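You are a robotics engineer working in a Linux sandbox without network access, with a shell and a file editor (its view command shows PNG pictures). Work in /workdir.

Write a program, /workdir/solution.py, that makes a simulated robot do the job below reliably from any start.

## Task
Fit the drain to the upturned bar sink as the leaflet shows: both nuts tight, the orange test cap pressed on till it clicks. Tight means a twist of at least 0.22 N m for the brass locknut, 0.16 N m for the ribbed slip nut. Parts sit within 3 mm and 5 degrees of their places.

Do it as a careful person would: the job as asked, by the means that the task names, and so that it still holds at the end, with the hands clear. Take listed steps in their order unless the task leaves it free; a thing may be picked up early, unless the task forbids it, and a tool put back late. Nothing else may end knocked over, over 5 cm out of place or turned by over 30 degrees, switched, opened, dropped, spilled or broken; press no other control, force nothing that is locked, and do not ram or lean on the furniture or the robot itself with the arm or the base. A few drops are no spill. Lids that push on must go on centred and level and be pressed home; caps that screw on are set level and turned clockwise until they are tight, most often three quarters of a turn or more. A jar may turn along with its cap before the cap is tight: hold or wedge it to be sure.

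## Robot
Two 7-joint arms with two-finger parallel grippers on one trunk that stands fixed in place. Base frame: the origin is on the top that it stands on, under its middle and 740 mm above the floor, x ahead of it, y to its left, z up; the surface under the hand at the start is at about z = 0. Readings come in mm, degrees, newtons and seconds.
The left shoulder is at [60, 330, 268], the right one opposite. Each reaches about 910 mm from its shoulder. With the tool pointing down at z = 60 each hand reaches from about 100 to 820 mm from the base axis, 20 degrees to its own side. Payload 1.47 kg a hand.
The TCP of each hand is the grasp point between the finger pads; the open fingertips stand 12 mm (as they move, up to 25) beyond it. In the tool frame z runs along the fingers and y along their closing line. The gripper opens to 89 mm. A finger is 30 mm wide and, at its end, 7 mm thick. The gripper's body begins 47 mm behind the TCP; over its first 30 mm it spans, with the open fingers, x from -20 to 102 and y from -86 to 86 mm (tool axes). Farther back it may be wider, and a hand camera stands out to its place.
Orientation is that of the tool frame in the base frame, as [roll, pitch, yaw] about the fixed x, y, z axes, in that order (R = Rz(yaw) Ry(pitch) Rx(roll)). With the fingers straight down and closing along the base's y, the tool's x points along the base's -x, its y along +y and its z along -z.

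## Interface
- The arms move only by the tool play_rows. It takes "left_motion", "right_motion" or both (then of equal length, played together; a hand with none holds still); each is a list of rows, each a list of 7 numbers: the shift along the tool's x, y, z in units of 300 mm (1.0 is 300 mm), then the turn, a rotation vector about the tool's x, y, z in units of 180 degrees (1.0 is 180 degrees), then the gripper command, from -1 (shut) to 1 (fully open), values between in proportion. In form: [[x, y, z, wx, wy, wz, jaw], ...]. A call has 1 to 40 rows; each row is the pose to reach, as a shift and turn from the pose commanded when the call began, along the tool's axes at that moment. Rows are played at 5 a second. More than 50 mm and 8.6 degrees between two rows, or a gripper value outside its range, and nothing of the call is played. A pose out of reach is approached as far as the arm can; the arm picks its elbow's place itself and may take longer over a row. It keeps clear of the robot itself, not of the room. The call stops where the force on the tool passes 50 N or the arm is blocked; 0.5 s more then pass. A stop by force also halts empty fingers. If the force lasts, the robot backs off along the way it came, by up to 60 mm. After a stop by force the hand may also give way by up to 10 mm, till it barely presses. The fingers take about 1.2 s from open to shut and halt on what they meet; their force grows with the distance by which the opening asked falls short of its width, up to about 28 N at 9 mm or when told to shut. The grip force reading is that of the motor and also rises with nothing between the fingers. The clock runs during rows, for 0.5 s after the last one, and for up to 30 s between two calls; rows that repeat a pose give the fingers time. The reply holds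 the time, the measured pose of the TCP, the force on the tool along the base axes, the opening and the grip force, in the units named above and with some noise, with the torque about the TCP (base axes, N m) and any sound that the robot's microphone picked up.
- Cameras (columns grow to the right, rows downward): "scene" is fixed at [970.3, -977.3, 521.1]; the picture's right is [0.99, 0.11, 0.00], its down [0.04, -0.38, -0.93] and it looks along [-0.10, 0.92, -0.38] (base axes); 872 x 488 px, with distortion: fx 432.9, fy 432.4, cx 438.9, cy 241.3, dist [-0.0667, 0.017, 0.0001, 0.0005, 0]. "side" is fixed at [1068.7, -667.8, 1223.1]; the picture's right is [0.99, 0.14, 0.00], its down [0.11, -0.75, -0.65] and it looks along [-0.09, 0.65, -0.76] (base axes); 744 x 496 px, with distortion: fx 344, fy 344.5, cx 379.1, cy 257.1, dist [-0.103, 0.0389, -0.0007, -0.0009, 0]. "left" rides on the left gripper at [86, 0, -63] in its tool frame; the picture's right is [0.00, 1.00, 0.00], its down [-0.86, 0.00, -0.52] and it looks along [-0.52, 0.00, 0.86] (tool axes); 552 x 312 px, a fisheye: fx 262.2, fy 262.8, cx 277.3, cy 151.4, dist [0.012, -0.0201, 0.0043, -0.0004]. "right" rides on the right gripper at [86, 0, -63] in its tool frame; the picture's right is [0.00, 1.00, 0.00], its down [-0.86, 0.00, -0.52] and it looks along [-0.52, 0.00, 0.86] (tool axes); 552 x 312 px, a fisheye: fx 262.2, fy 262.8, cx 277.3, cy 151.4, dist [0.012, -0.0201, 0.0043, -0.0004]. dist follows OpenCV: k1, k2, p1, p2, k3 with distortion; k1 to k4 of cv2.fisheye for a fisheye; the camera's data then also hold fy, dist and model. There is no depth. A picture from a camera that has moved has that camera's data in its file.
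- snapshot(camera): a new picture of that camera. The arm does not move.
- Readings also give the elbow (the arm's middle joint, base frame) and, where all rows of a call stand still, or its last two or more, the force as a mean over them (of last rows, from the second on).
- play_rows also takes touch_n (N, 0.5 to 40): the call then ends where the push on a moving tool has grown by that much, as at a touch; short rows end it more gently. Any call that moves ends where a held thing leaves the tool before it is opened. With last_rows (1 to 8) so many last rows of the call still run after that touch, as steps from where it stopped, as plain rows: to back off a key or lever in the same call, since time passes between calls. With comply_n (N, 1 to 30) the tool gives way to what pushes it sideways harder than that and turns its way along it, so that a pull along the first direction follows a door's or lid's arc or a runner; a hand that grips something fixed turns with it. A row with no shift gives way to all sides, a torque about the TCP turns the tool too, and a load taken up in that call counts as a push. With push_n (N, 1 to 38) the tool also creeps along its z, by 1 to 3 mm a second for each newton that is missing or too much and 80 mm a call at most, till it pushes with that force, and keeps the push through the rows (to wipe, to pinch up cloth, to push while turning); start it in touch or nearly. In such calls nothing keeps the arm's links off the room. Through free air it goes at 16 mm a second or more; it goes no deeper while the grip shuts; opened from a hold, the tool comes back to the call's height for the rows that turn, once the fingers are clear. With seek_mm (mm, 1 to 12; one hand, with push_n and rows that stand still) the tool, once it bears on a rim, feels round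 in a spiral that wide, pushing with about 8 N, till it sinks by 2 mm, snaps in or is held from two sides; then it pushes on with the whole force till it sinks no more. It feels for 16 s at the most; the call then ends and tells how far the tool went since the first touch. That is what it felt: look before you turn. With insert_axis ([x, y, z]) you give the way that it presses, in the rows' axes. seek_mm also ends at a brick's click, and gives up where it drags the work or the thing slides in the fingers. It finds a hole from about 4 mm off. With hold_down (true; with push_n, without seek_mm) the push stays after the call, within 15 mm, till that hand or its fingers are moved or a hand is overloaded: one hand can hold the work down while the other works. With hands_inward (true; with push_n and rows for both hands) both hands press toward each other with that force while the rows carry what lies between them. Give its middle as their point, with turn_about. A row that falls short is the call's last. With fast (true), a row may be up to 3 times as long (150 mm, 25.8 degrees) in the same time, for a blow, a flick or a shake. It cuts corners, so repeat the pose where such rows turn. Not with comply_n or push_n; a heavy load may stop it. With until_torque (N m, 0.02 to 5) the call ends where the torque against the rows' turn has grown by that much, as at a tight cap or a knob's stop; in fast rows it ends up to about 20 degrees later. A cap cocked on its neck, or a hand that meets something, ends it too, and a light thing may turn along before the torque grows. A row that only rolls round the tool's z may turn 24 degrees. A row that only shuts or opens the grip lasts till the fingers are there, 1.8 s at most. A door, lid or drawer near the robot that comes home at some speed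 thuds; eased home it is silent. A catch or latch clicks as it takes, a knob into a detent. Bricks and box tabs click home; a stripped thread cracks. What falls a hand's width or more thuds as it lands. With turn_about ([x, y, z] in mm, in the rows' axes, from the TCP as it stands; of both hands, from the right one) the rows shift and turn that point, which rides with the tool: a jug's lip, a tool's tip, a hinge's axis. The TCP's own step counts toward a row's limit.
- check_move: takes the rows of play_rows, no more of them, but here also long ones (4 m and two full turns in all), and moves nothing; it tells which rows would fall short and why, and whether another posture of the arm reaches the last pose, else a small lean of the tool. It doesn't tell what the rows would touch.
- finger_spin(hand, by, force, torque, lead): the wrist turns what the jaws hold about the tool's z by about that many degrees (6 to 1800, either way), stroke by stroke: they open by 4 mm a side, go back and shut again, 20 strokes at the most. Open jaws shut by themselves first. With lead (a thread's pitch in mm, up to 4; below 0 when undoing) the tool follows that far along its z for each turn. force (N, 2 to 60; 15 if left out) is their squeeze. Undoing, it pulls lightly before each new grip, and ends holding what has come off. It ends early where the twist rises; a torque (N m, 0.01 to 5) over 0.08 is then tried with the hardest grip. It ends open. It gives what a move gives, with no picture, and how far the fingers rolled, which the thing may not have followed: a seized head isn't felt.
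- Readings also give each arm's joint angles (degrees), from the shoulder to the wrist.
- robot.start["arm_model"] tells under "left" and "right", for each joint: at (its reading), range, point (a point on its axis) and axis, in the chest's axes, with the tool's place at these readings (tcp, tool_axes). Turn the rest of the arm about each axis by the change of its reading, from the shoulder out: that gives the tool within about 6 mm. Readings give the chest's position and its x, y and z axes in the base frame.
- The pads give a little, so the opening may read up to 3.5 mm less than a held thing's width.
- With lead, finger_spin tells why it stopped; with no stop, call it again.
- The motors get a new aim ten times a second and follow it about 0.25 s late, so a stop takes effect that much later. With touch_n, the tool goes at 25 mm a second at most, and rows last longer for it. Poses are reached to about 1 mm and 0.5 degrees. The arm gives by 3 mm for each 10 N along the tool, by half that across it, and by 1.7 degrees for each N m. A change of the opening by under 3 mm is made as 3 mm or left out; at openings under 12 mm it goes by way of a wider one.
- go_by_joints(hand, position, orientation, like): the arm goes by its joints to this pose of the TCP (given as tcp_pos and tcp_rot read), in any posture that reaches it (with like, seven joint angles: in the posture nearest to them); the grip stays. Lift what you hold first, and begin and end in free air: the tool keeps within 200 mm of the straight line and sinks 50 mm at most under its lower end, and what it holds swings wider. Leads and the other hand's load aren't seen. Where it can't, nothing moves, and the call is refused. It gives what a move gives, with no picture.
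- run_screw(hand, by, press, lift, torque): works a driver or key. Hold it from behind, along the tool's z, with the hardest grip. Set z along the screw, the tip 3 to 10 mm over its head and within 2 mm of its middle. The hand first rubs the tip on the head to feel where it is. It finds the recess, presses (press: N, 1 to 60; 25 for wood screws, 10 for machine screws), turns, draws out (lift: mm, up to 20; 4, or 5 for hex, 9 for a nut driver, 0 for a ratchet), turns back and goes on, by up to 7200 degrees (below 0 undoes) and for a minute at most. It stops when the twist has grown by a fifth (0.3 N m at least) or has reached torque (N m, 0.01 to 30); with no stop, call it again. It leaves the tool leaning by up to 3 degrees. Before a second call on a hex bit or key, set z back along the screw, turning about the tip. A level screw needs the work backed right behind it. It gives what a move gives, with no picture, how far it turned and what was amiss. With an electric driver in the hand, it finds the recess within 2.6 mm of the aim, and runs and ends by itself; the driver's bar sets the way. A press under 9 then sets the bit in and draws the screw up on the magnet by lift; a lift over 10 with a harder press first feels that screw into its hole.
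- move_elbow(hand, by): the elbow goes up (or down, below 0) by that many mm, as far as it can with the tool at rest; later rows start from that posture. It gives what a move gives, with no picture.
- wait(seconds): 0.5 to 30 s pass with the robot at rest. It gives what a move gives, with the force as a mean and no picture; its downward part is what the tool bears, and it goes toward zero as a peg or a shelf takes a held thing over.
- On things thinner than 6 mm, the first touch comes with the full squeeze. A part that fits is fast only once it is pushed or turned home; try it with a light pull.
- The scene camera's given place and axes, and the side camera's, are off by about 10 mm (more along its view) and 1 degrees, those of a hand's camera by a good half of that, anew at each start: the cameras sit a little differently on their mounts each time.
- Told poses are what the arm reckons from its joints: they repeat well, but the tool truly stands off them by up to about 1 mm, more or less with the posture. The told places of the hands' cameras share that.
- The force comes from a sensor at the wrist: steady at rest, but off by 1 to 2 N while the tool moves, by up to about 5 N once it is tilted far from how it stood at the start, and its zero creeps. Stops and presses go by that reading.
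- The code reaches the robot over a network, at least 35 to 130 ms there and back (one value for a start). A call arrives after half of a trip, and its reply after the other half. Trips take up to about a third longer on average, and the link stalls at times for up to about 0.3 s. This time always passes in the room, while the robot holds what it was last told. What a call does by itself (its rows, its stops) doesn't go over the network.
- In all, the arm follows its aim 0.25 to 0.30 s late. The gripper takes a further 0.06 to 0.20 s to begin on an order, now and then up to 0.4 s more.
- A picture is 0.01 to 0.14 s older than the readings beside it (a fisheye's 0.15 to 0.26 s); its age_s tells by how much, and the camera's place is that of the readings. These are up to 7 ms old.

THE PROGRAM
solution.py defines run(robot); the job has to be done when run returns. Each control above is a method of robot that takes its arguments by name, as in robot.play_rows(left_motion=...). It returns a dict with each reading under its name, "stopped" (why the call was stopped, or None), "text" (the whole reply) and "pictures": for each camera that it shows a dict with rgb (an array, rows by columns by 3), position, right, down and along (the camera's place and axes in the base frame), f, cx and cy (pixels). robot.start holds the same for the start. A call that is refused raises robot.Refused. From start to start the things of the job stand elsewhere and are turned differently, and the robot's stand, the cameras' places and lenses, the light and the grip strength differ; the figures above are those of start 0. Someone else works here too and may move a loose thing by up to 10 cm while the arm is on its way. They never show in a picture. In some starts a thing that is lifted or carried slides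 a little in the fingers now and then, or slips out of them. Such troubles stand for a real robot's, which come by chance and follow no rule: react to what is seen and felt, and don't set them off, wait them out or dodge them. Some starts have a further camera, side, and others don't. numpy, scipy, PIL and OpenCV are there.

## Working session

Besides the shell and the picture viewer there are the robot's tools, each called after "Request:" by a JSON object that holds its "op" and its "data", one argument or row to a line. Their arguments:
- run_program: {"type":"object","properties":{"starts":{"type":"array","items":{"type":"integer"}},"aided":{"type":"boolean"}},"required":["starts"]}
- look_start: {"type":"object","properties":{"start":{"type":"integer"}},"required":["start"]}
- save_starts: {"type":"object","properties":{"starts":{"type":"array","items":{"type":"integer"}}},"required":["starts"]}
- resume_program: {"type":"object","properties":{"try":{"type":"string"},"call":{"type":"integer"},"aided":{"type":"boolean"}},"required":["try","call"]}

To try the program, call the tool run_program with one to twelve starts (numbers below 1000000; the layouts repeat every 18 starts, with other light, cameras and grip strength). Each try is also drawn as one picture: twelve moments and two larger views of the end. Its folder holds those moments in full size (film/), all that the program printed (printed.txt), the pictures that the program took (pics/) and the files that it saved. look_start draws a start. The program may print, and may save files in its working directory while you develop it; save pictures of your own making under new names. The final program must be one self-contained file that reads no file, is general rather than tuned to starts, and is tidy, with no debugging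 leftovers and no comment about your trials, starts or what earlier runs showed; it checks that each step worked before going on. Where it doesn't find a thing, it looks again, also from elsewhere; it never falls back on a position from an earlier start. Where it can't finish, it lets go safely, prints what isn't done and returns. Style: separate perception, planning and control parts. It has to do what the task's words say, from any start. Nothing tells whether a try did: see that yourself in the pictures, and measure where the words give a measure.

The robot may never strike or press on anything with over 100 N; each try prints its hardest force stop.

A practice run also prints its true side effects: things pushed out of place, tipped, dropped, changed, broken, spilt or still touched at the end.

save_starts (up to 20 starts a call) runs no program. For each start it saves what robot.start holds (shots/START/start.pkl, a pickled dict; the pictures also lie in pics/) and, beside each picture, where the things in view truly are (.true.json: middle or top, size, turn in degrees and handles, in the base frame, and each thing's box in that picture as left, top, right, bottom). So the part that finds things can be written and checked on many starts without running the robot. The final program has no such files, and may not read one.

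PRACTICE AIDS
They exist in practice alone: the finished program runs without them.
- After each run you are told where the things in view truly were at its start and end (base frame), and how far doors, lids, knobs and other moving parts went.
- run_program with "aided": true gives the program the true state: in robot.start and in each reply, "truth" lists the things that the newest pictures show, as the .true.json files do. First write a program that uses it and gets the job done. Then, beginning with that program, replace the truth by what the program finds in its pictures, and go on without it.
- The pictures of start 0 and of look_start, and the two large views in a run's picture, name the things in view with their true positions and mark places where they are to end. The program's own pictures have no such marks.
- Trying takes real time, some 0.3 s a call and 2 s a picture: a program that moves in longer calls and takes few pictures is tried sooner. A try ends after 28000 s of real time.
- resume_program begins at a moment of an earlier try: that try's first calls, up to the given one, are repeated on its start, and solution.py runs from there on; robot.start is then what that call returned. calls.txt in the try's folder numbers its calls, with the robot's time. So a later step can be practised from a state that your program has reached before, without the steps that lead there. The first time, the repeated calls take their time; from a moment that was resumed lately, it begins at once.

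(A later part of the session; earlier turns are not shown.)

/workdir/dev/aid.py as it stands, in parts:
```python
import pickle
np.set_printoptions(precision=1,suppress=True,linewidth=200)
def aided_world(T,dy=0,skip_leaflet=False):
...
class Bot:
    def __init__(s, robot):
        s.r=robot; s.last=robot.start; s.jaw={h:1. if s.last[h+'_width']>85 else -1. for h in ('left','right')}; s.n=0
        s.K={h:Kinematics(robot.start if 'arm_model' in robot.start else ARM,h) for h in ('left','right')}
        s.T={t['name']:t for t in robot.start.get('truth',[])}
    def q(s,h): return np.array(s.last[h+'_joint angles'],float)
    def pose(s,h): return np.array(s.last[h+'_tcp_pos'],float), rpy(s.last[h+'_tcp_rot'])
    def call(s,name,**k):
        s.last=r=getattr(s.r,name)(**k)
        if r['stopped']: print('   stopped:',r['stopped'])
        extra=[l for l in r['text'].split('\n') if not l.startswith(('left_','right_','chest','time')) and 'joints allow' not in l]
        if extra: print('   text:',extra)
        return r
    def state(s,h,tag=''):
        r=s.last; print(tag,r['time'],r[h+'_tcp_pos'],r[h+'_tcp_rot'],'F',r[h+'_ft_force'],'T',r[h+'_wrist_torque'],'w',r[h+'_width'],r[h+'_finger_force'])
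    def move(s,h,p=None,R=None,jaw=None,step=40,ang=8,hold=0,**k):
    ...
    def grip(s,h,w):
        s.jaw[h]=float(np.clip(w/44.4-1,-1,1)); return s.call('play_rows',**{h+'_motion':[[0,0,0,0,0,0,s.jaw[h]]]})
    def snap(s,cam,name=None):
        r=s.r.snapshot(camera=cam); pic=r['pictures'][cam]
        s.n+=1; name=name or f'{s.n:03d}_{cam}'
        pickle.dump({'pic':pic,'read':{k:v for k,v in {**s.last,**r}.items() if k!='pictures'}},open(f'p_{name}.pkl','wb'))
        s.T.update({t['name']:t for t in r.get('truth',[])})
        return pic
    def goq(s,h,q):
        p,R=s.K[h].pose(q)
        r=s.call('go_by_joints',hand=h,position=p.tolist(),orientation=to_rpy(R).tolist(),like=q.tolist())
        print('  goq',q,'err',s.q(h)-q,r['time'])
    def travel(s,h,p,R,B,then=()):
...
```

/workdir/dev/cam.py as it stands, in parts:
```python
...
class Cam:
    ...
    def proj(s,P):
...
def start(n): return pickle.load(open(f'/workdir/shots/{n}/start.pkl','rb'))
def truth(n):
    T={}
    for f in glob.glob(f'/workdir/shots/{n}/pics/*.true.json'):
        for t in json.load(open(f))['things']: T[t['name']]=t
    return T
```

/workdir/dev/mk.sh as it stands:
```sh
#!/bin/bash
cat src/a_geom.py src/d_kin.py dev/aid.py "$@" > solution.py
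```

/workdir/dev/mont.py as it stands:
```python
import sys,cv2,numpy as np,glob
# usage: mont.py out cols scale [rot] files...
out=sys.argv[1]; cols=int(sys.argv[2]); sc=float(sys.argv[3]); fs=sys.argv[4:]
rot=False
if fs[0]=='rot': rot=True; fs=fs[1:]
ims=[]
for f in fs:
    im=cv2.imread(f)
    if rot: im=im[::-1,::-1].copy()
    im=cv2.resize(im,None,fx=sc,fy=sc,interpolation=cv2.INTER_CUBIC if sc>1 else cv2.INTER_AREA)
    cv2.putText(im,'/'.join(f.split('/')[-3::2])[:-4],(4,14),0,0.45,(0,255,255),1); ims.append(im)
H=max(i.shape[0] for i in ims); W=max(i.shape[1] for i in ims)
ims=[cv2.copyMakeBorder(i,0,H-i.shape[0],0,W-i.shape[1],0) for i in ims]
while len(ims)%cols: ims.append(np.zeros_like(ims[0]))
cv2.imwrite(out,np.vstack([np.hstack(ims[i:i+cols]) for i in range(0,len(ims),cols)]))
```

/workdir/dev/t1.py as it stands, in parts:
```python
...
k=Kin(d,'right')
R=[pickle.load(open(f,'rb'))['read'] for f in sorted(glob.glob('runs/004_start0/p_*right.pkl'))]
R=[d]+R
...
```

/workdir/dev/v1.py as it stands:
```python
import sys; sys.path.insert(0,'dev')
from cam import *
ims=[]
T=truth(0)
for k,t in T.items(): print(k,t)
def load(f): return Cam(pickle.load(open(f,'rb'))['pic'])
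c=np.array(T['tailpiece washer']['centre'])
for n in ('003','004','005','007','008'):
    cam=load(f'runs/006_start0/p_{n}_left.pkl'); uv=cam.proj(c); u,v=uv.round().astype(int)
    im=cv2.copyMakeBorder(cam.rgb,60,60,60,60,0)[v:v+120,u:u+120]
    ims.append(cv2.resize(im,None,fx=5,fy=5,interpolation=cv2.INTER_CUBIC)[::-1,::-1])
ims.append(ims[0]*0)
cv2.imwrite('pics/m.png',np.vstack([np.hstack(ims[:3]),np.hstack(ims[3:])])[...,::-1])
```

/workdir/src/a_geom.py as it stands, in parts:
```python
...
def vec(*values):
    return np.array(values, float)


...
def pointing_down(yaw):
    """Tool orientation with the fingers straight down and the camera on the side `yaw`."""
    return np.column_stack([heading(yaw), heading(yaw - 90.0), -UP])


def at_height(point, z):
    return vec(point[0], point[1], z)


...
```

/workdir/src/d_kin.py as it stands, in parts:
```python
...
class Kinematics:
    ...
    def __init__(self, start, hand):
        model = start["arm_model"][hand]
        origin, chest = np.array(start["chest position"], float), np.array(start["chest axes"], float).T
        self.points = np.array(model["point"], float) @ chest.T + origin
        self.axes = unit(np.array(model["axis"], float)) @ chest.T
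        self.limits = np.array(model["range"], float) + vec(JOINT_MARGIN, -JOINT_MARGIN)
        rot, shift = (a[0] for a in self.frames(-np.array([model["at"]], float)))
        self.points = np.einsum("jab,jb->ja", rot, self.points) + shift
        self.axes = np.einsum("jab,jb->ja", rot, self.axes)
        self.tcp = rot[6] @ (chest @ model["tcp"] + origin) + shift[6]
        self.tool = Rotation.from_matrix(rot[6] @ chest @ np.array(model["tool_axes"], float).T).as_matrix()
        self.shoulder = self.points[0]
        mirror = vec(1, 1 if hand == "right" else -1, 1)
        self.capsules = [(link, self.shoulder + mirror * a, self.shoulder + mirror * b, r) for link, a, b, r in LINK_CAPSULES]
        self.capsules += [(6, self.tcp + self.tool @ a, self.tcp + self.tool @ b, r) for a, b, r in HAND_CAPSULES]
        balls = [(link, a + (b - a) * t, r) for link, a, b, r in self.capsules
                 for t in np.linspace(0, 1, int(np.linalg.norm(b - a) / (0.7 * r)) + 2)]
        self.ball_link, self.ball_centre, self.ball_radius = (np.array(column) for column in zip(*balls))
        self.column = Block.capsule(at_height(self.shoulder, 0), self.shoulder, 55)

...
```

View /workdir/pics/m.png

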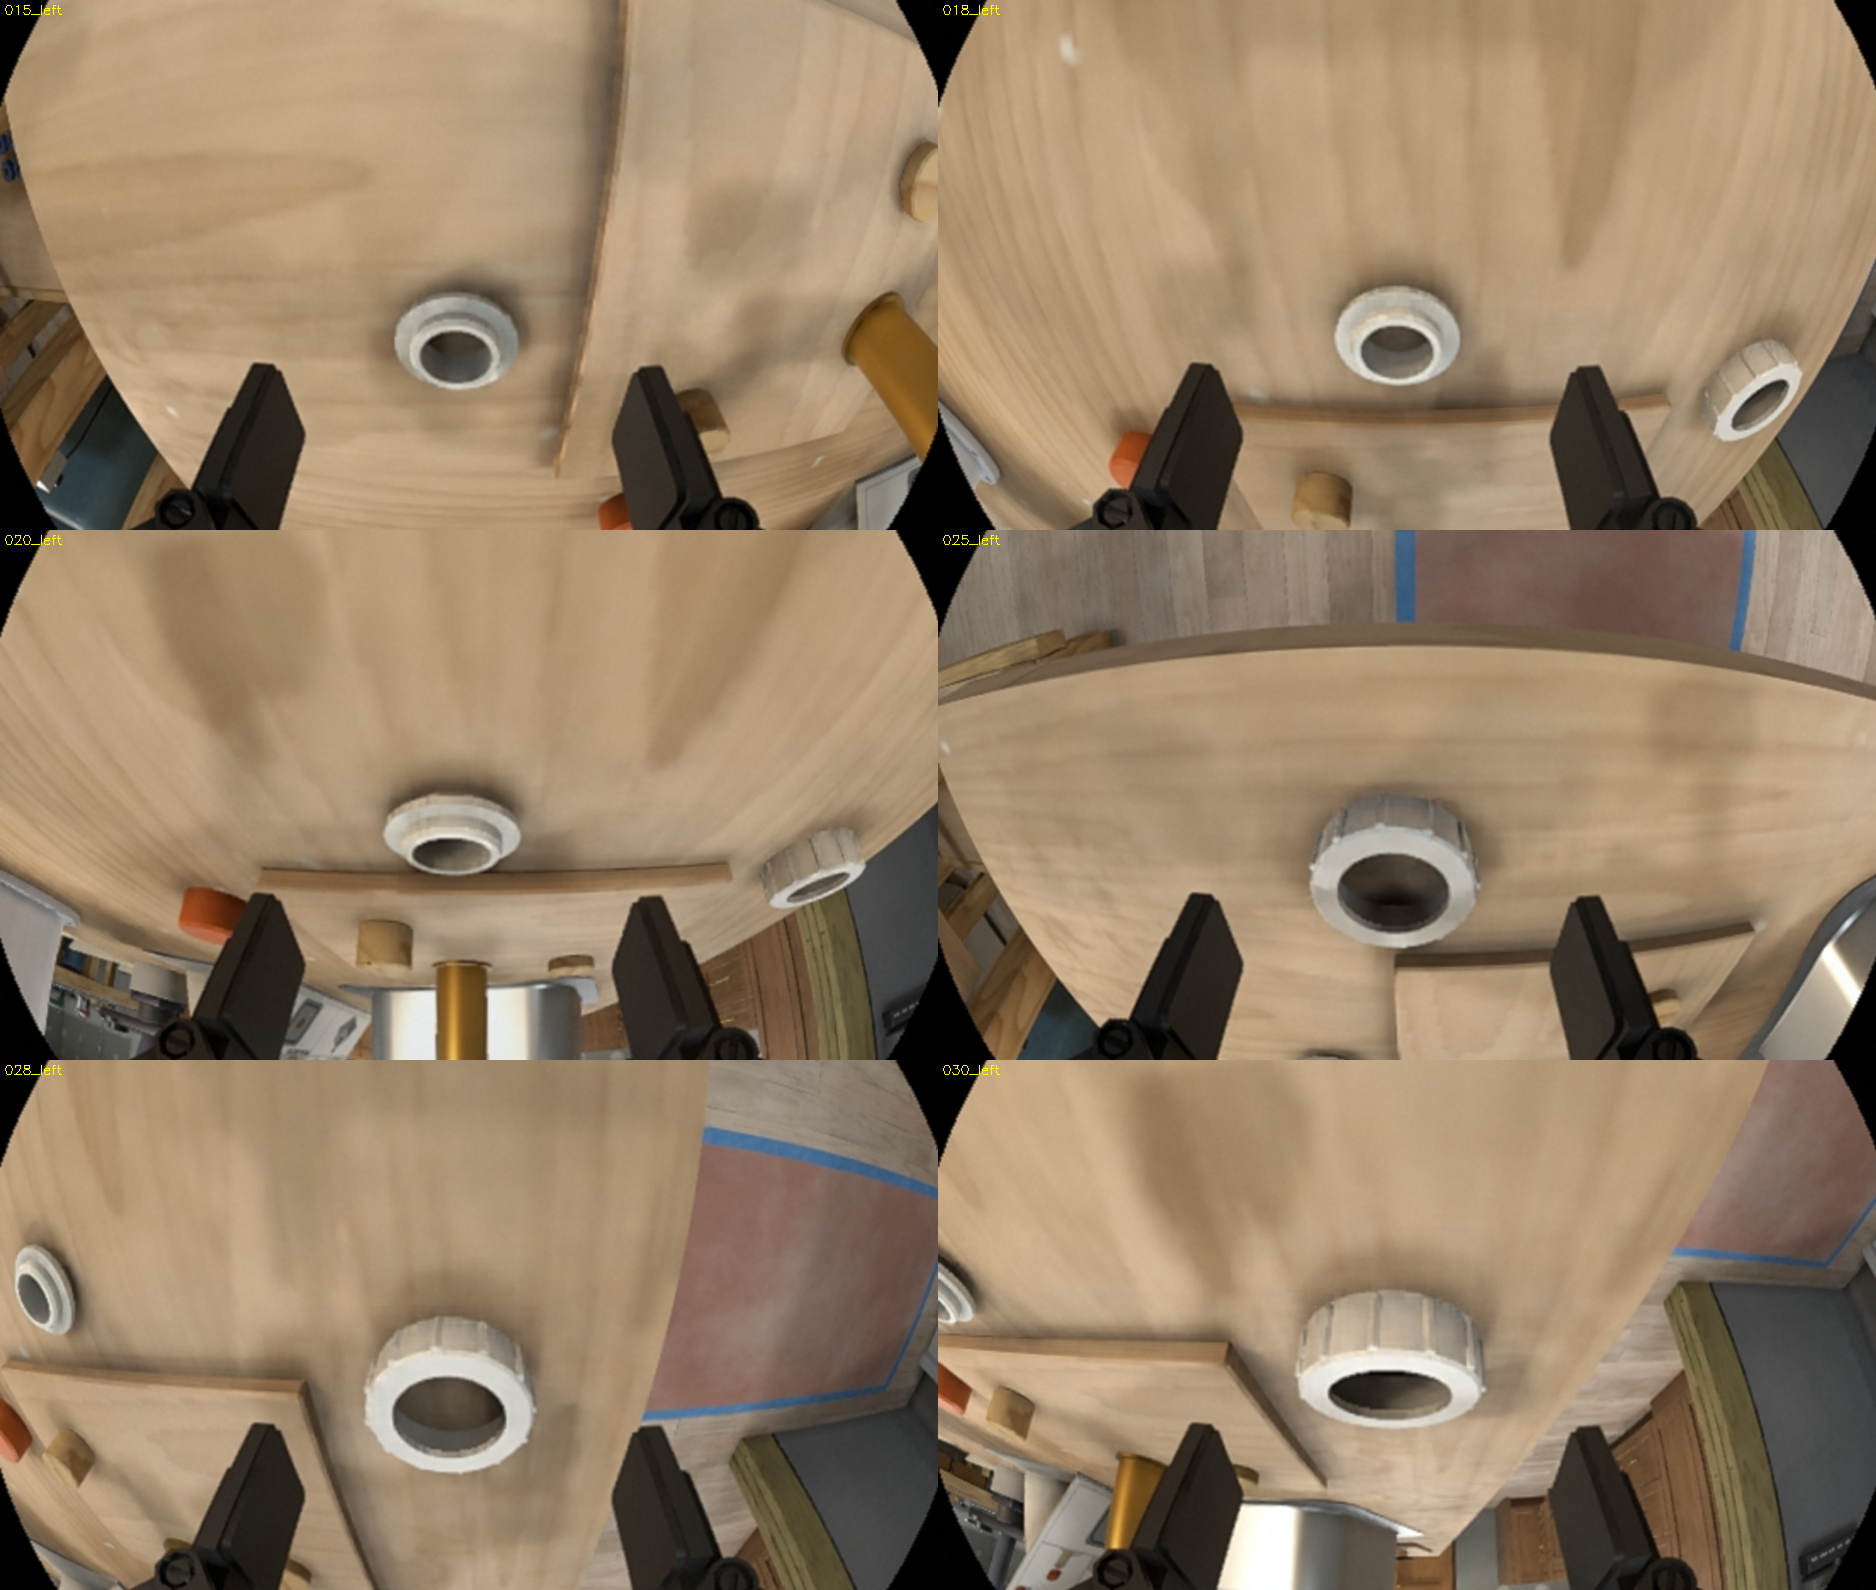

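```bash
cd /workdir; sed -i "s/('003','004','005','007','008')/('003','004','005')/; s/^ims.append(ims\[0\]\*0)//; s/np.vstack(\[np.hstack(ims\[:3\]),np.hstack(ims\[3:\])\])/np.hstack(ims)/; s/^for k,t in T.items.*//" dev/v1.py; python3 dev/v1.py
```

```text
(no output)
```

View /workdir/pics/m.png

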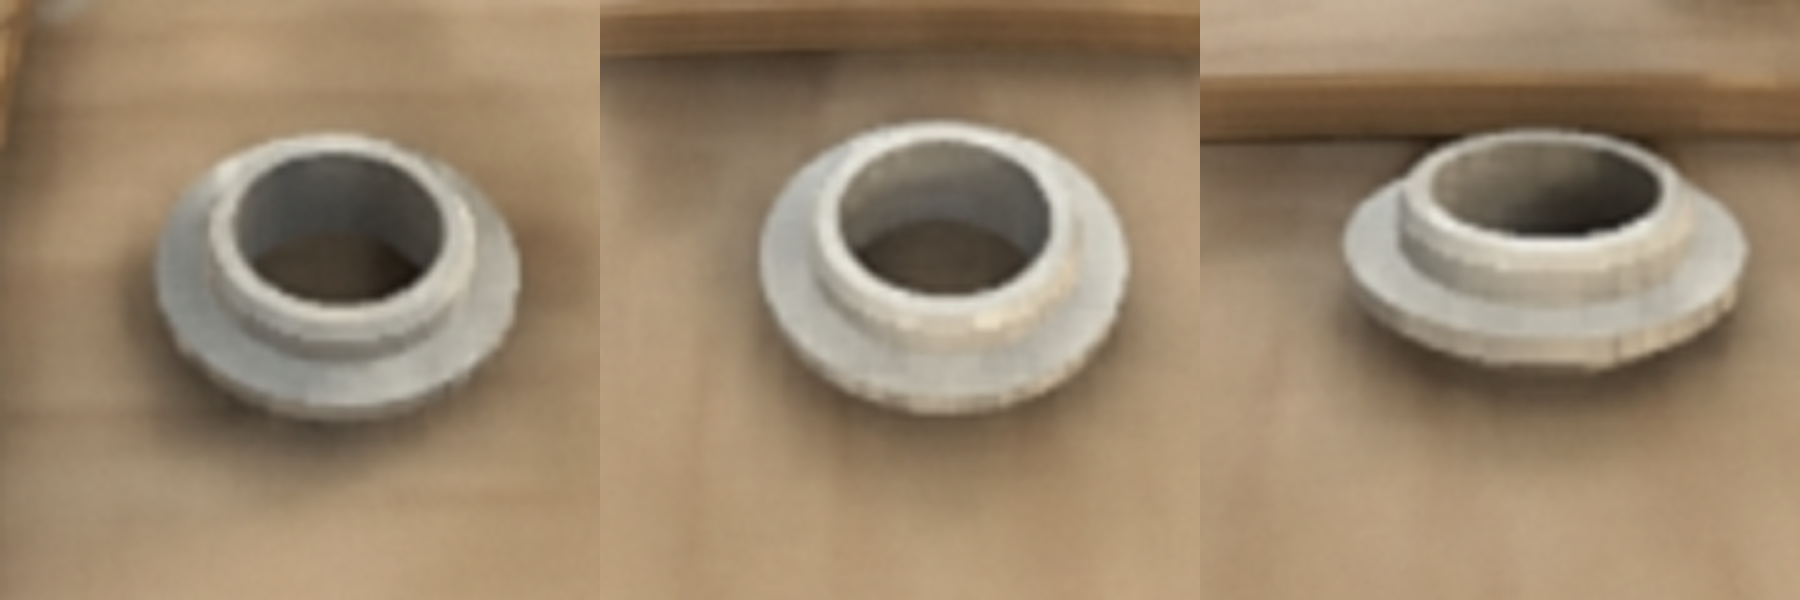

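```bash
cd /workdir; cat > dev/v2.py <<'E'
import sys; sys.path.insert(0,'dev')
from cam import *
T=truth(0)
def load(f): return Cam(pickle.load(open(f,'rb'))['pic'])
fs=sorted(glob.glob('runs/004_start0/p_*right.pkl'))
ims=[]
for f in fs:
    cam=load(f)
    best=None
    for n,t in T.items():
        c=np.array(t['centre'])+([0,0,55] if 'sink' in n else 0)
        if 'board' in n: continue
        d=np.linalg.norm(c-cam.c)
        if best is None or d<best[0]: best=(d,n,c)
    print(f,best[:2],cam.c.round())
    if best[0]>190: continue
    u,v=cam.proj(best[2]).round().astype(int)
    im=cv2.copyMakeBorder(cam.rgb,90,90,90,90,0)[v:v+180,u:u+180]
    if im.shape[:2]!=(180,180): continue
    im=cv2.resize(im,None,fx=2.5,fy=2.5,interpolation=cv2.INTER_CUBIC)[::-1,::-1].copy()
    cv2.putText(im,f[-15:],(4,14),0,0.5,(255,255,0),1); ims.append(im)
while len(ims)%4: ims.append(ims[0]*0)
cv2.imwrite('pics/m.png',np.vstack([np.hstack(ims[i:i+4]) for i in range(0,len(ims),4)])[...,::-1])
E
python3 dev/v2.py
```

```text
runs/004_start0/p_001_right.pkl (np.float64(188.07937154297383), 'upturned bar sink') [405.  37. 292.]
runs/004_start0/p_002_right.pkl (np.float64(134.31388610266626), 'upturned bar sink') [404.  36. 227.]
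runs/004_start0/p_003_right.pkl (np.float64(188.74917218361514), 'upturned bar sink') [490. 123. 293.]
runs/004_start0/p_004_right.pkl (np.float64(133.27595432034994), 'upturned bar sink') [490. 123. 227.]
runs/004_start0/p_005_right.pkl (np.float64(187.38914056049248), 'upturned bar sink') [577.  37. 292.]
runs/004_start0/p_006_right.pkl (np.float64(132.6081068411732), 'upturned bar sink') [577.  37. 227.]
runs/004_start0/p_007_right.pkl (np.float64(138.4691301337594), 'upturned bar sink') [457. -72. 202.]
runs/004_start0/p_008_right.pkl (np.float64(128.5233441830705), 'brass locknut') [ 365. -255.  122.]
runs/004_start0/p_009_right.pkl (np.float64(128.76066946082565), 'brass locknut') [ 436. -170.  122.]
runs/004_start0/p_010_right.pkl (np.float64(108.45801030813723), 'brass locknut') [ 456. -307.  122.]
runs/004_start0/p_011_right.pkl (np.float64(125.3611183740796), 'brass locknut') [ 527. -224.  122.]
runs/004_start0/p_012_right.pkl (np.float64(121.53703139372789), 'brass locknut') [ 521. -224.  122.]
runs/004_start0/p_013_right.pkl (np.float64(131.66111802654572), 'rubber gasket') [ 593. -138.  122.]
```

View /workdir/pics/m.png

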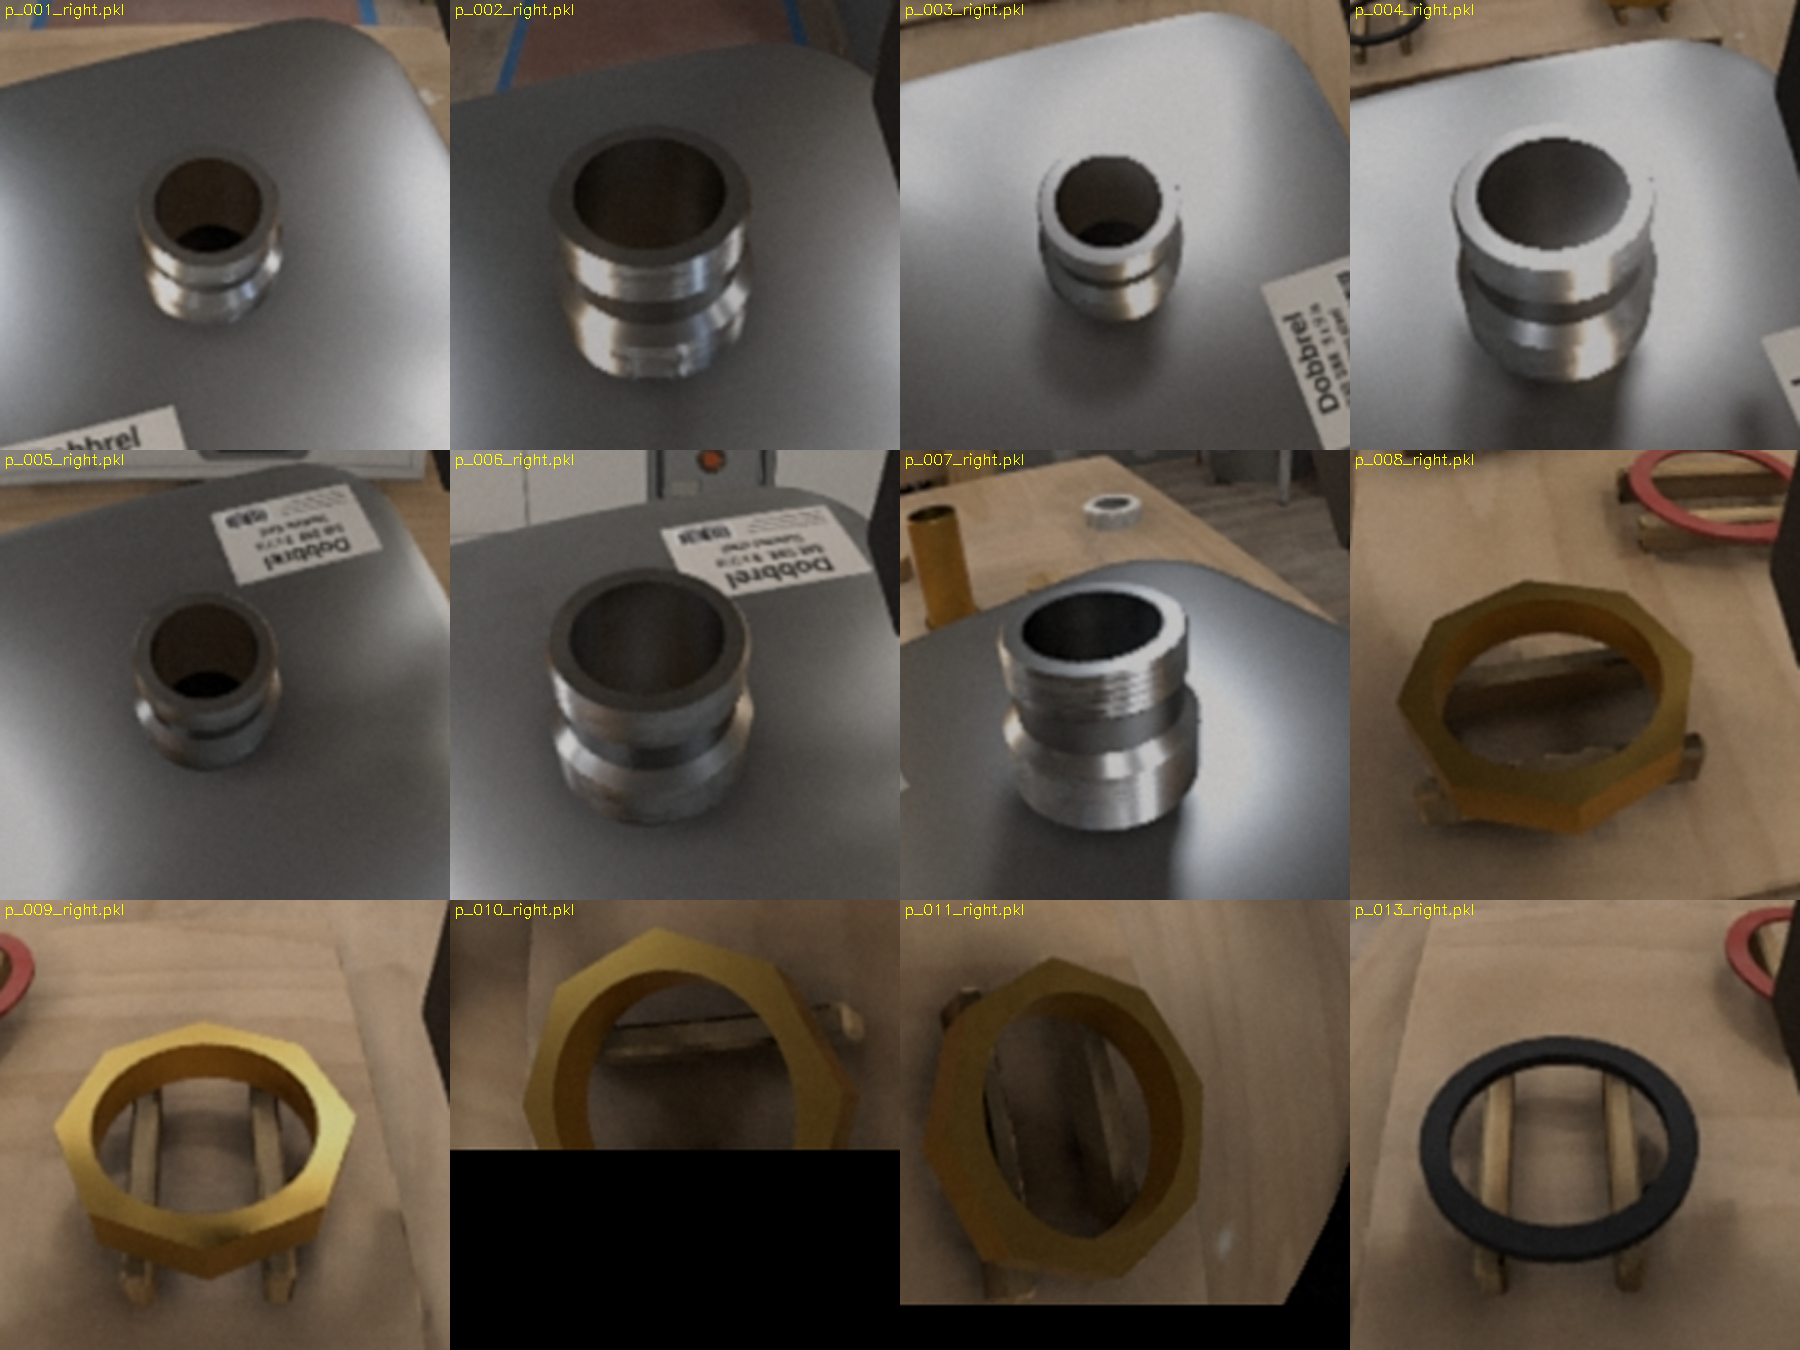

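```bash
cd /workdir; python3 - <<'E'
import re
s=open('dev/aid.py').read()
s=s.replace("""and 'joints allow' not in l]""","""and 'joints allow' not in l and 'so far' not in l]""")
s=s.replace("""    def goq(s,h,q):""","""    def wait(s,h,tag,t=0.6):
        s.call('wait',seconds=t); s.state(h,tag)
    def goq(s,h,q):""")
s=s.replace("print('  goq',q,'err',s.q(h)-q,r['time'])","")
s=s.replace("np.set_printoptions(precision=1","ARM=pickle.loads(__ARM__)\nnp.set_printoptions(precision=1")
import pickle
st=pickle.load(open('shots/0/start.pkl','rb'))
arm={k:st[k] for k in ('arm_model','chest position','chest axes')}
s=s.replace("pickle.loads(__ARM__)",repr(arm))
open('dev/aid.py','w').write(s)
E
cat > dev/x2.py <<'E'
def run(robot):
    b=Bot(robot); T=b.T; B=aided_world(T); h='right'
    S=vec(*T['upturned bar sink']['centre'])
    for n,w,zt in (('rubber gasket',57,23),('friction ring',57,22),('brass locknut',0,26.5)):
        p=vec(*T[n]['centre']); yaw=T[n]['yaw']+(22.5-45 if 'nut' in n else 0); R=pointing_down(yaw)
        if n=='rubber gasket': b.travel(h,at_height(p,200),R,B)
        else: b.move(h,at_height(p,200),R)
        b.move(h,at_height(p,70),R,jaw=75/44.4-1,hold=2); b.snap(h)
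        z=zt+21-6
        b.move(h,at_height(p,z),R,step=15,touch_n=6); b.state(h,'down')
        if w:
            for ww in (64,60.5,w): b.grip(h,ww); b.wait(h,f'grip {ww}')
        else: b.grip(h,0); b.wait(h,'grip')
        b.snap(h)
        b.move(h,at_height(p,200),R); b.wait(h,'lift'); b.snap(h)
        R=pointing_down(60)
        b.move(h,at_height(S,200),R); b.move(h,at_height(S,175),R); b.wait(h,'over'); b.snap(h)
        b.move(h,at_height(S,110),R,touch_n=4,step=5); b.state(h,'touch'); b.wait(h,'rest'); b.snap(h)
        if 'nut' in n: break
        b.grip(h,72); b.move(h,at_height(S,175),R,hold=2); b.snap(h); print(b.T[n]); b.move(h,at_height(S,200),R)
    print(b.T[n])
E
dev/mk.sh dev/x2.py
```

```text
(no output)
```

Request:
{"op": "run_program", "data": {
  "starts": [0],
  "aided": true
}}

```text
start 0: the program ran to its end; ended at 83 s after 67 calls; force stops 0; side effects: drain locknut is still touched; picture: runs/007_start0/film.png
truly, at the start (base frame, mm): upturned bar sink middle [492.0, 37.0, 70.0], turned -74.0 degrees; rubber gasket middle [609.0, -223.0, 23.0], turned 101.0 degrees; friction ring middle [544.0, -308.0, 22.0], turned 101.0 degrees; tailpiece washer middle [474.0, 485.0, 6.0], turned 35.0 degrees; flanged tailpiece middle [472.0, 310.0, 47.0], turned 163.0 degrees; brass locknut middle [452.0, -255.0, 27.0], turned 101.0 degrees; ribbed slip nut middle [633.0, 443.0, 9.0], turned -54.0 degrees; test cap middle [346.0, 393.0, 10.0], turned -162.0 degrees; leaflet middle [199.0, -36.0, 133.0], turned 90.0 degrees; pipe board middle [490.0, 360.0, 15.0], turned 90.0 degrees; ring board middle [537.0, -273.0, 11.0], turned 101.0 degrees
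truly, at the end (base frame, mm): upturned bar sink middle [492.0, 37.0, 70.0], turned -74.0 degrees; rubber gasket middle [609.0, -223.0, 23.0], turned 99.0 degrees; friction ring middle [492.0, 38.0, 101.0], turned 60.0 degrees; tailpiece washer middle [474.0, 485.0, 6.0], turned 35.0 degrees; flanged tailpiece middle [472.0, 310.0, 47.0], turned 163.0 degrees; brass locknut middle [492.0, 37.0, 120.0], turned 82.0 degrees; ribbed slip nut middle [633.0, 443.0, 9.0], turned -54.0 degrees; test cap middle [346.0, 393.0, 10.0], turned -162.0 degrees; leaflet middle [199.0, -36.0, 133.0], turned 90.0 degrees; ring board middle [537.0, -273.0, 11.0], turned 101.0 degrees; pipe board middle [490.0, 360.0, 15.0], turned 90.0 degrees
: 0, 'foot_top_z': [21.0, 25.0]}
down 36.4 [544.3, -308.9, 36.8] [-180.0, -0.3, 100.9] F [0.0, -0.5, 0.0] T [0.05, -0.01, 0.01] w 74.8 0.0
grip 64 38.8 [544.3, -308.3, 37.0] [-180.0, -0.4, 101.0] F [-0.1, -0.1, 0.1] T [0.01, -0.02, 0.0] w 64.1 0.1
grip 60.5 41.4 [544.5, -308.3, 37.9] [-180.0, -0.4, 101.0] F [-0.3, -0.2, 0.3] T [0.02, -0.05, -0.01] w 60.8 0.1
grip 57 44.0 [544.5, -308.3, 38.1] [-180.0, -0.4, 101.0] F [0.0, -0.3, 0.8] T [0.04, -0.03, -0.01] w 59.9 17.6
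lift 47.2 [544.2, -307.9, 198.8] [-179.7, 0.1, 100.9] F [-0.1, -0.2, -0.2] T [0.02, -0.03, 0.01] w 59.9 17.8
over 51.9 [491.0, 36.9, 175.4] [-179.9, 0.1, 59.9] F [0.0, -0.1, -0.3] T [0.01, 0.0, 0.01] w 59.9 17.3
   stopped: stopped in row 14 (right hand): the force on the tool changed by as much as was asked; the commanded pose now lies on the row's line, as far along as the tool got
   text: ["stopped in row 14 (right hand): the force on the tool changed by as much as was asked; the commanded pose now lies on the row's line, as far along as the tool got"]
touch 55.5 [492.5, 37.4, 121.2] [-179.9, 0.0, 59.9] F [0.1, -0.1, 0.1] T [0.01, 0.01, 0.0] w 59.9 17.4
rest 56.7 [492.4, 37.3, 121.1] [-179.9, 0.1, 59.9] F [-0.3, -1.1, 1.4] T [0.11, -0.05, 0.0] w 59.9 17.4
{'name': 'friction ring', 'centre': [492.0, 38.0, 101.0], 'size': [60.0, 60.0, 2.0], 'yaw': 60.0, 'tilt': 0, 'foot_top_z': [100.0, 102.0]}
down 66.7 [452.3, -255.5, 41.7] [-179.7, -0.1, 78.7] F [-0.1, -0.3, 0.0] T [0.05, -0.02, 0.0] w 74.8 0.0
grip 69.9 [451.9, -255.1, 41.5] [-179.8, 0.1, 78.7] F [0.1, -0.6, 0.2] T [0.09, -0.01, 0.0] w 57.1 28.0
lift 72.7 [451.4, -254.8, 200.4] [179.8, 0.1, 78.8] F [0.2, -0.5, -0.9] T [0.08, 0.02, 0.0] w 57.1 27.5
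over 78.8 [491.3, 37.3, 174.8] [-179.9, 0.2, 59.9] F [0.1, -0.1, -1.0] T [0.02, 0.01, -0.01] w 57.1 27.6
   stopped: stopped in row 10 (right hand): the force on the tool changed by as much as was asked; the commanded pose now lies on the row's line, as far along as the tool got
   text: ["stopped in row 10 (right hand): the force on the tool changed by as much as was asked; the commanded pose now lies on the row's line, as far along as the tool got"]
touch 81.6 [492.6, 37.3, 135.1] [-179.9, 0.3, 59.9] F [-0.3, -0.4, 0.3] T [0.02, 0.01, -0.01] w 57.1 27.7
rest 82.8 [492.6, 37.3, 135.1] [-179.9, 0.3, 59.9] F [0.1, -0.2, 0.0] T [0.04, 0.02, -0.01] w 57.1 27.8
{'name': 'brass locknut', 'centre': [492.0, 37.0, 120.0], 'size': [62.0, 62.0, 11.0], 'yaw': 82.0, 'tilt': 0, 'foot_top_z': [115.0, 126.0]}
```

```bash
cd /workdir; head -22 runs/007_start0/printed.txt | cut -c1-200; cd runs/007_start0/pics; ls *right.png; python3 ../../../dev/mont.py /workdir/pics/m.png 3 1.1 rot $(ls *right.png | sed -n '3,5p;9,18p' | head -12)
```

```text
travel right [ 609. -223.  200.] clear 34.45719611152495 margin 25 1
down 5.7 [609.6, -222.9, 37.5] [-179.9, -0.1, 100.9] F [0.2, -0.4, -0.1] T [0.06, 0.03, 0.0] w 74.8 0.1
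grip 64 8.2 [609.3, -222.9, 38.3] [179.7, 0.4, 100.9] F [-0.2, -0.4, -0.1] T [0.06, -0.02, 0.0] w 64.1 0.1
grip 60.5 10.9 [609.4, -222.9, 38.3] [-179.8, 0.3, 100.9] F [-0.2, -0.2, 0.1] T [0.02, -0.03, -0.01] w 60.8 0.0
grip 57 13.5 [609.4, -222.9, 38.3] [-179.8, 0.3, 100.9] F [-0.2, -0.1, 0.1] T [0.01, -0.02, 0.0] w 57.1 0.8
lift 16.6 [608.4, -223.4, 200.0] [179.6, -0.1, 101.4] F [0.2, -0.1, -0.1] T [0.01, 0.03, 0.0] w 56.8 0.1
over 21.2 [492.0, 37.0, 175.6] [179.9, 0.0, 60.3] F [-0.2, -0.4, 0.1] T [0.05, -0.03, -0.01] w 56.8 0.0
   stopped: stopped in row 14 (right hand): the force on the tool changed by as much as was asked; the commanded pose now lies on the row's line, as far along as the tool got
   text: ["stopped in row 14 (right hand): the force on the tool changed by as much as was asked; the commanded pose now lies on the row's line, as far along as the tool got"]
touch 24.8 [492.1, 37.4, 121.8] [-179.8, -0.2, 59.8] F [0.3, -0.1, 0.8] T [0.03, -0.03, 0.0] w 56.8 0.4
rest 26.0 [492.1, 37.3, 121.8] [-179.8, -0.3, 59.8] F [0.1, -0.3, 0.5] T [0.03, 0.0, 0.0] w 56.8 0.5
{'name': 'rubber gasket', 'centre': [609.0, -223.0, 23.0], 'size': [60.0, 60.0, 4.0], 'yaw': 99.0, 'tilt': 0, 'foot_top_z': [21.0, 25.0]}
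down 36.4 [544.3, -308.9, 36.8] [-180.0, -0.3, 100.9] F [0.0, -0.5, 0.0] T [0.05, -0.01, 0.01] w 74.8 0.0
grip 64 38.8 [544.3, -308.3, 37.0] [-180.0, -0.4, 101.0] F [-0.1, -0.1, 0.1] T [0.01, -0.02, 0.0] w 64.1 0.1
grip 60.5 41.4 [544.5, -308.3, 37.9] [-180.0, -0.4, 101.0] F [-0.3, -0.2, 0.3] T [0.02, -0.05, -0.01] w 60.8 0.1
grip 57 44.0 [544.5, -308.3, 38.1] [-180.0, -0.4, 101.0] F [0.0, -0.3, 0.8] T [0.04, -0.03, -0.01] w 59.9 17.6
lift 47.2 [544.2, -307.9, 198.8] [-179.7, 0.1, 100.9] F [-0.1, -0.2, -0.2] T [0.02, -0.03, 0.01] w 59.9 17.8
over 51.9 [491.0, 36.9, 175.4] [-179.9, 0.1, 59.9] F [0.0, -0.1, -0.3] T [0.01, 0.0, 0.01] w 59.9 17.3
   stopped: stopped in row 14 (right hand): the force on the tool changed by as much as was asked; the commanded pose now lies on the row's line, as far along as the tool got
   text: ["stopped in row 14 (right hand): the force on the tool changed by as much as was asked; the commanded pose now lies on the row's line, as far along as the tool got"]
touch 55.5 [492.5, 37.4, 121.2] [-179.9, 0.0, 59.9] F [0.1, -0.1, 0.1] T [0.01, 0.01, 0.0] w 59.9 17.4
rest 56.7 [492.4, 37.3, 121.1] [-179.9, 0.1, 59.9] F [-0.3, -1.1, 1.4] T [0.11, -0.05, 0.0] w 59.9 17.4
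000_right.png
003_right.png
013_right.png
017_right.png
021_right.png
025_right.png
028_right.png
033_right.png
043_right.png
046_right.png
051_right.png
055_right.png
058_right.png
063_right.png
068_right.png
072_right.png
077_right.png
080_right.png
```

View /workdir/pics/m.png

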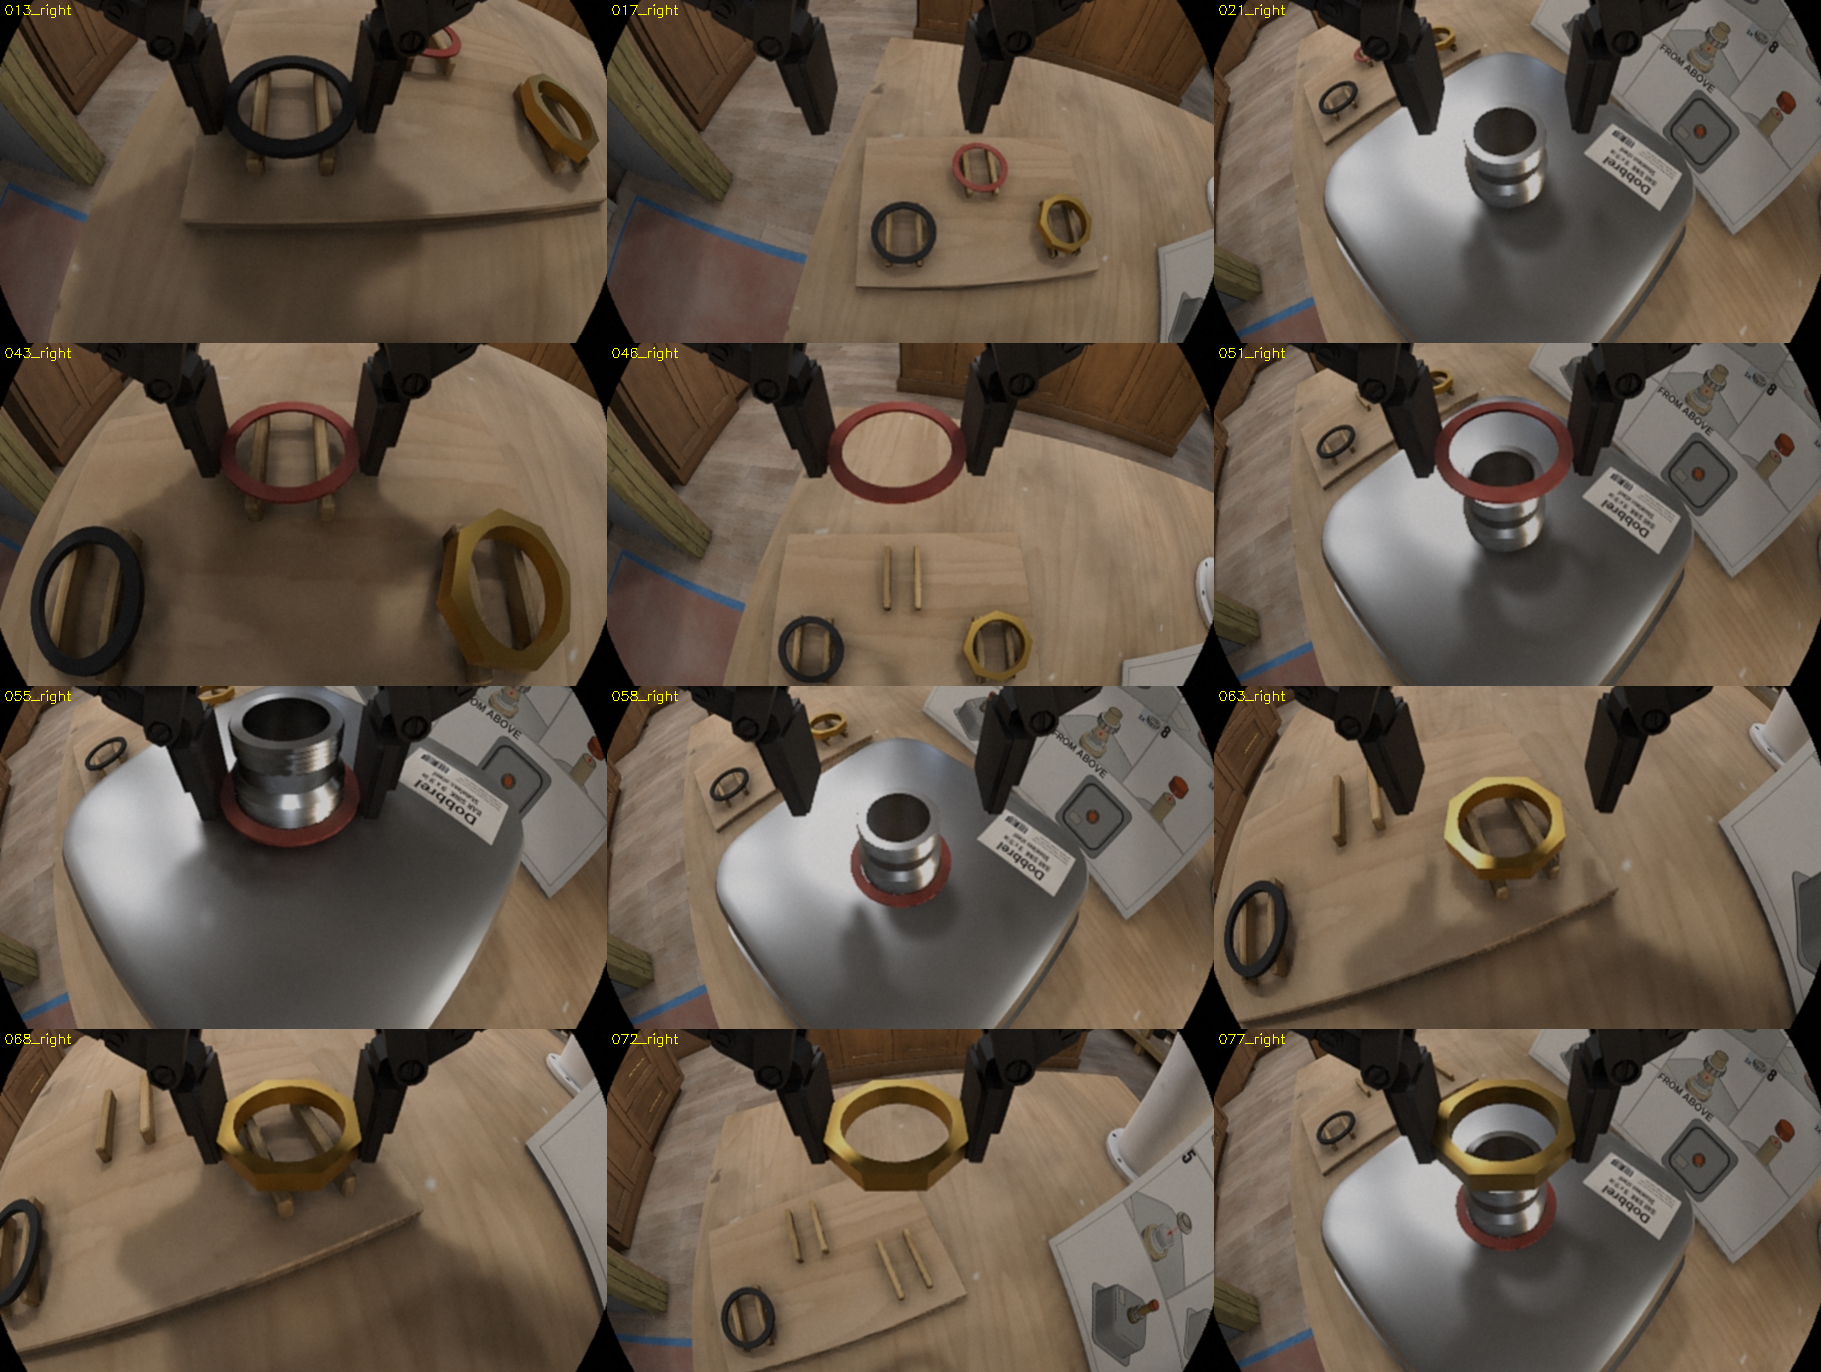

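```bash
cd /workdir; head -16 runs/007_start0/calls.txt | cut -c1-150; cat > dev/x3.py <<'E'
def run(robot):
    b=Bot(robot); T=b.T; h='right'
    S=vec(492,37,0)
    p0,R=b.pose(h)
    for ww in (54,50,46,42,36,0):
        b.grip(h,ww); b.wait(h,f'grip {ww}')
        b.move(h,p0+[0,0,25],R); b.wait(h,'   lift'); b.snap(h); print('   ',b.T['rubber gasket'])
        b.move(h,p0,R,touch_n=4)
    b.grip(h,72); b.move(h,p0+[0,0,40],R);b.snap(h); print('   ',b.T['rubber gasket'])
E
dev/mk.sh dev/x3.py
```

```text
1 1.8 s go_by_joints
2 3.7 s play_rows
3 3.8 s snapshot
4 5.7 s play_rows
5 7.0 s play_rows
6 8.2 s wait
7 9.6 s play_rows
8 10.9 s wait
9 12.3 s play_rows
10 13.5 s wait
11 13.7 s snapshot
12 15.3 s play_rows
13 16.6 s wait
14 16.8 s snapshot
15 19.1 s play_rows
16 20.0 s play_rows
```

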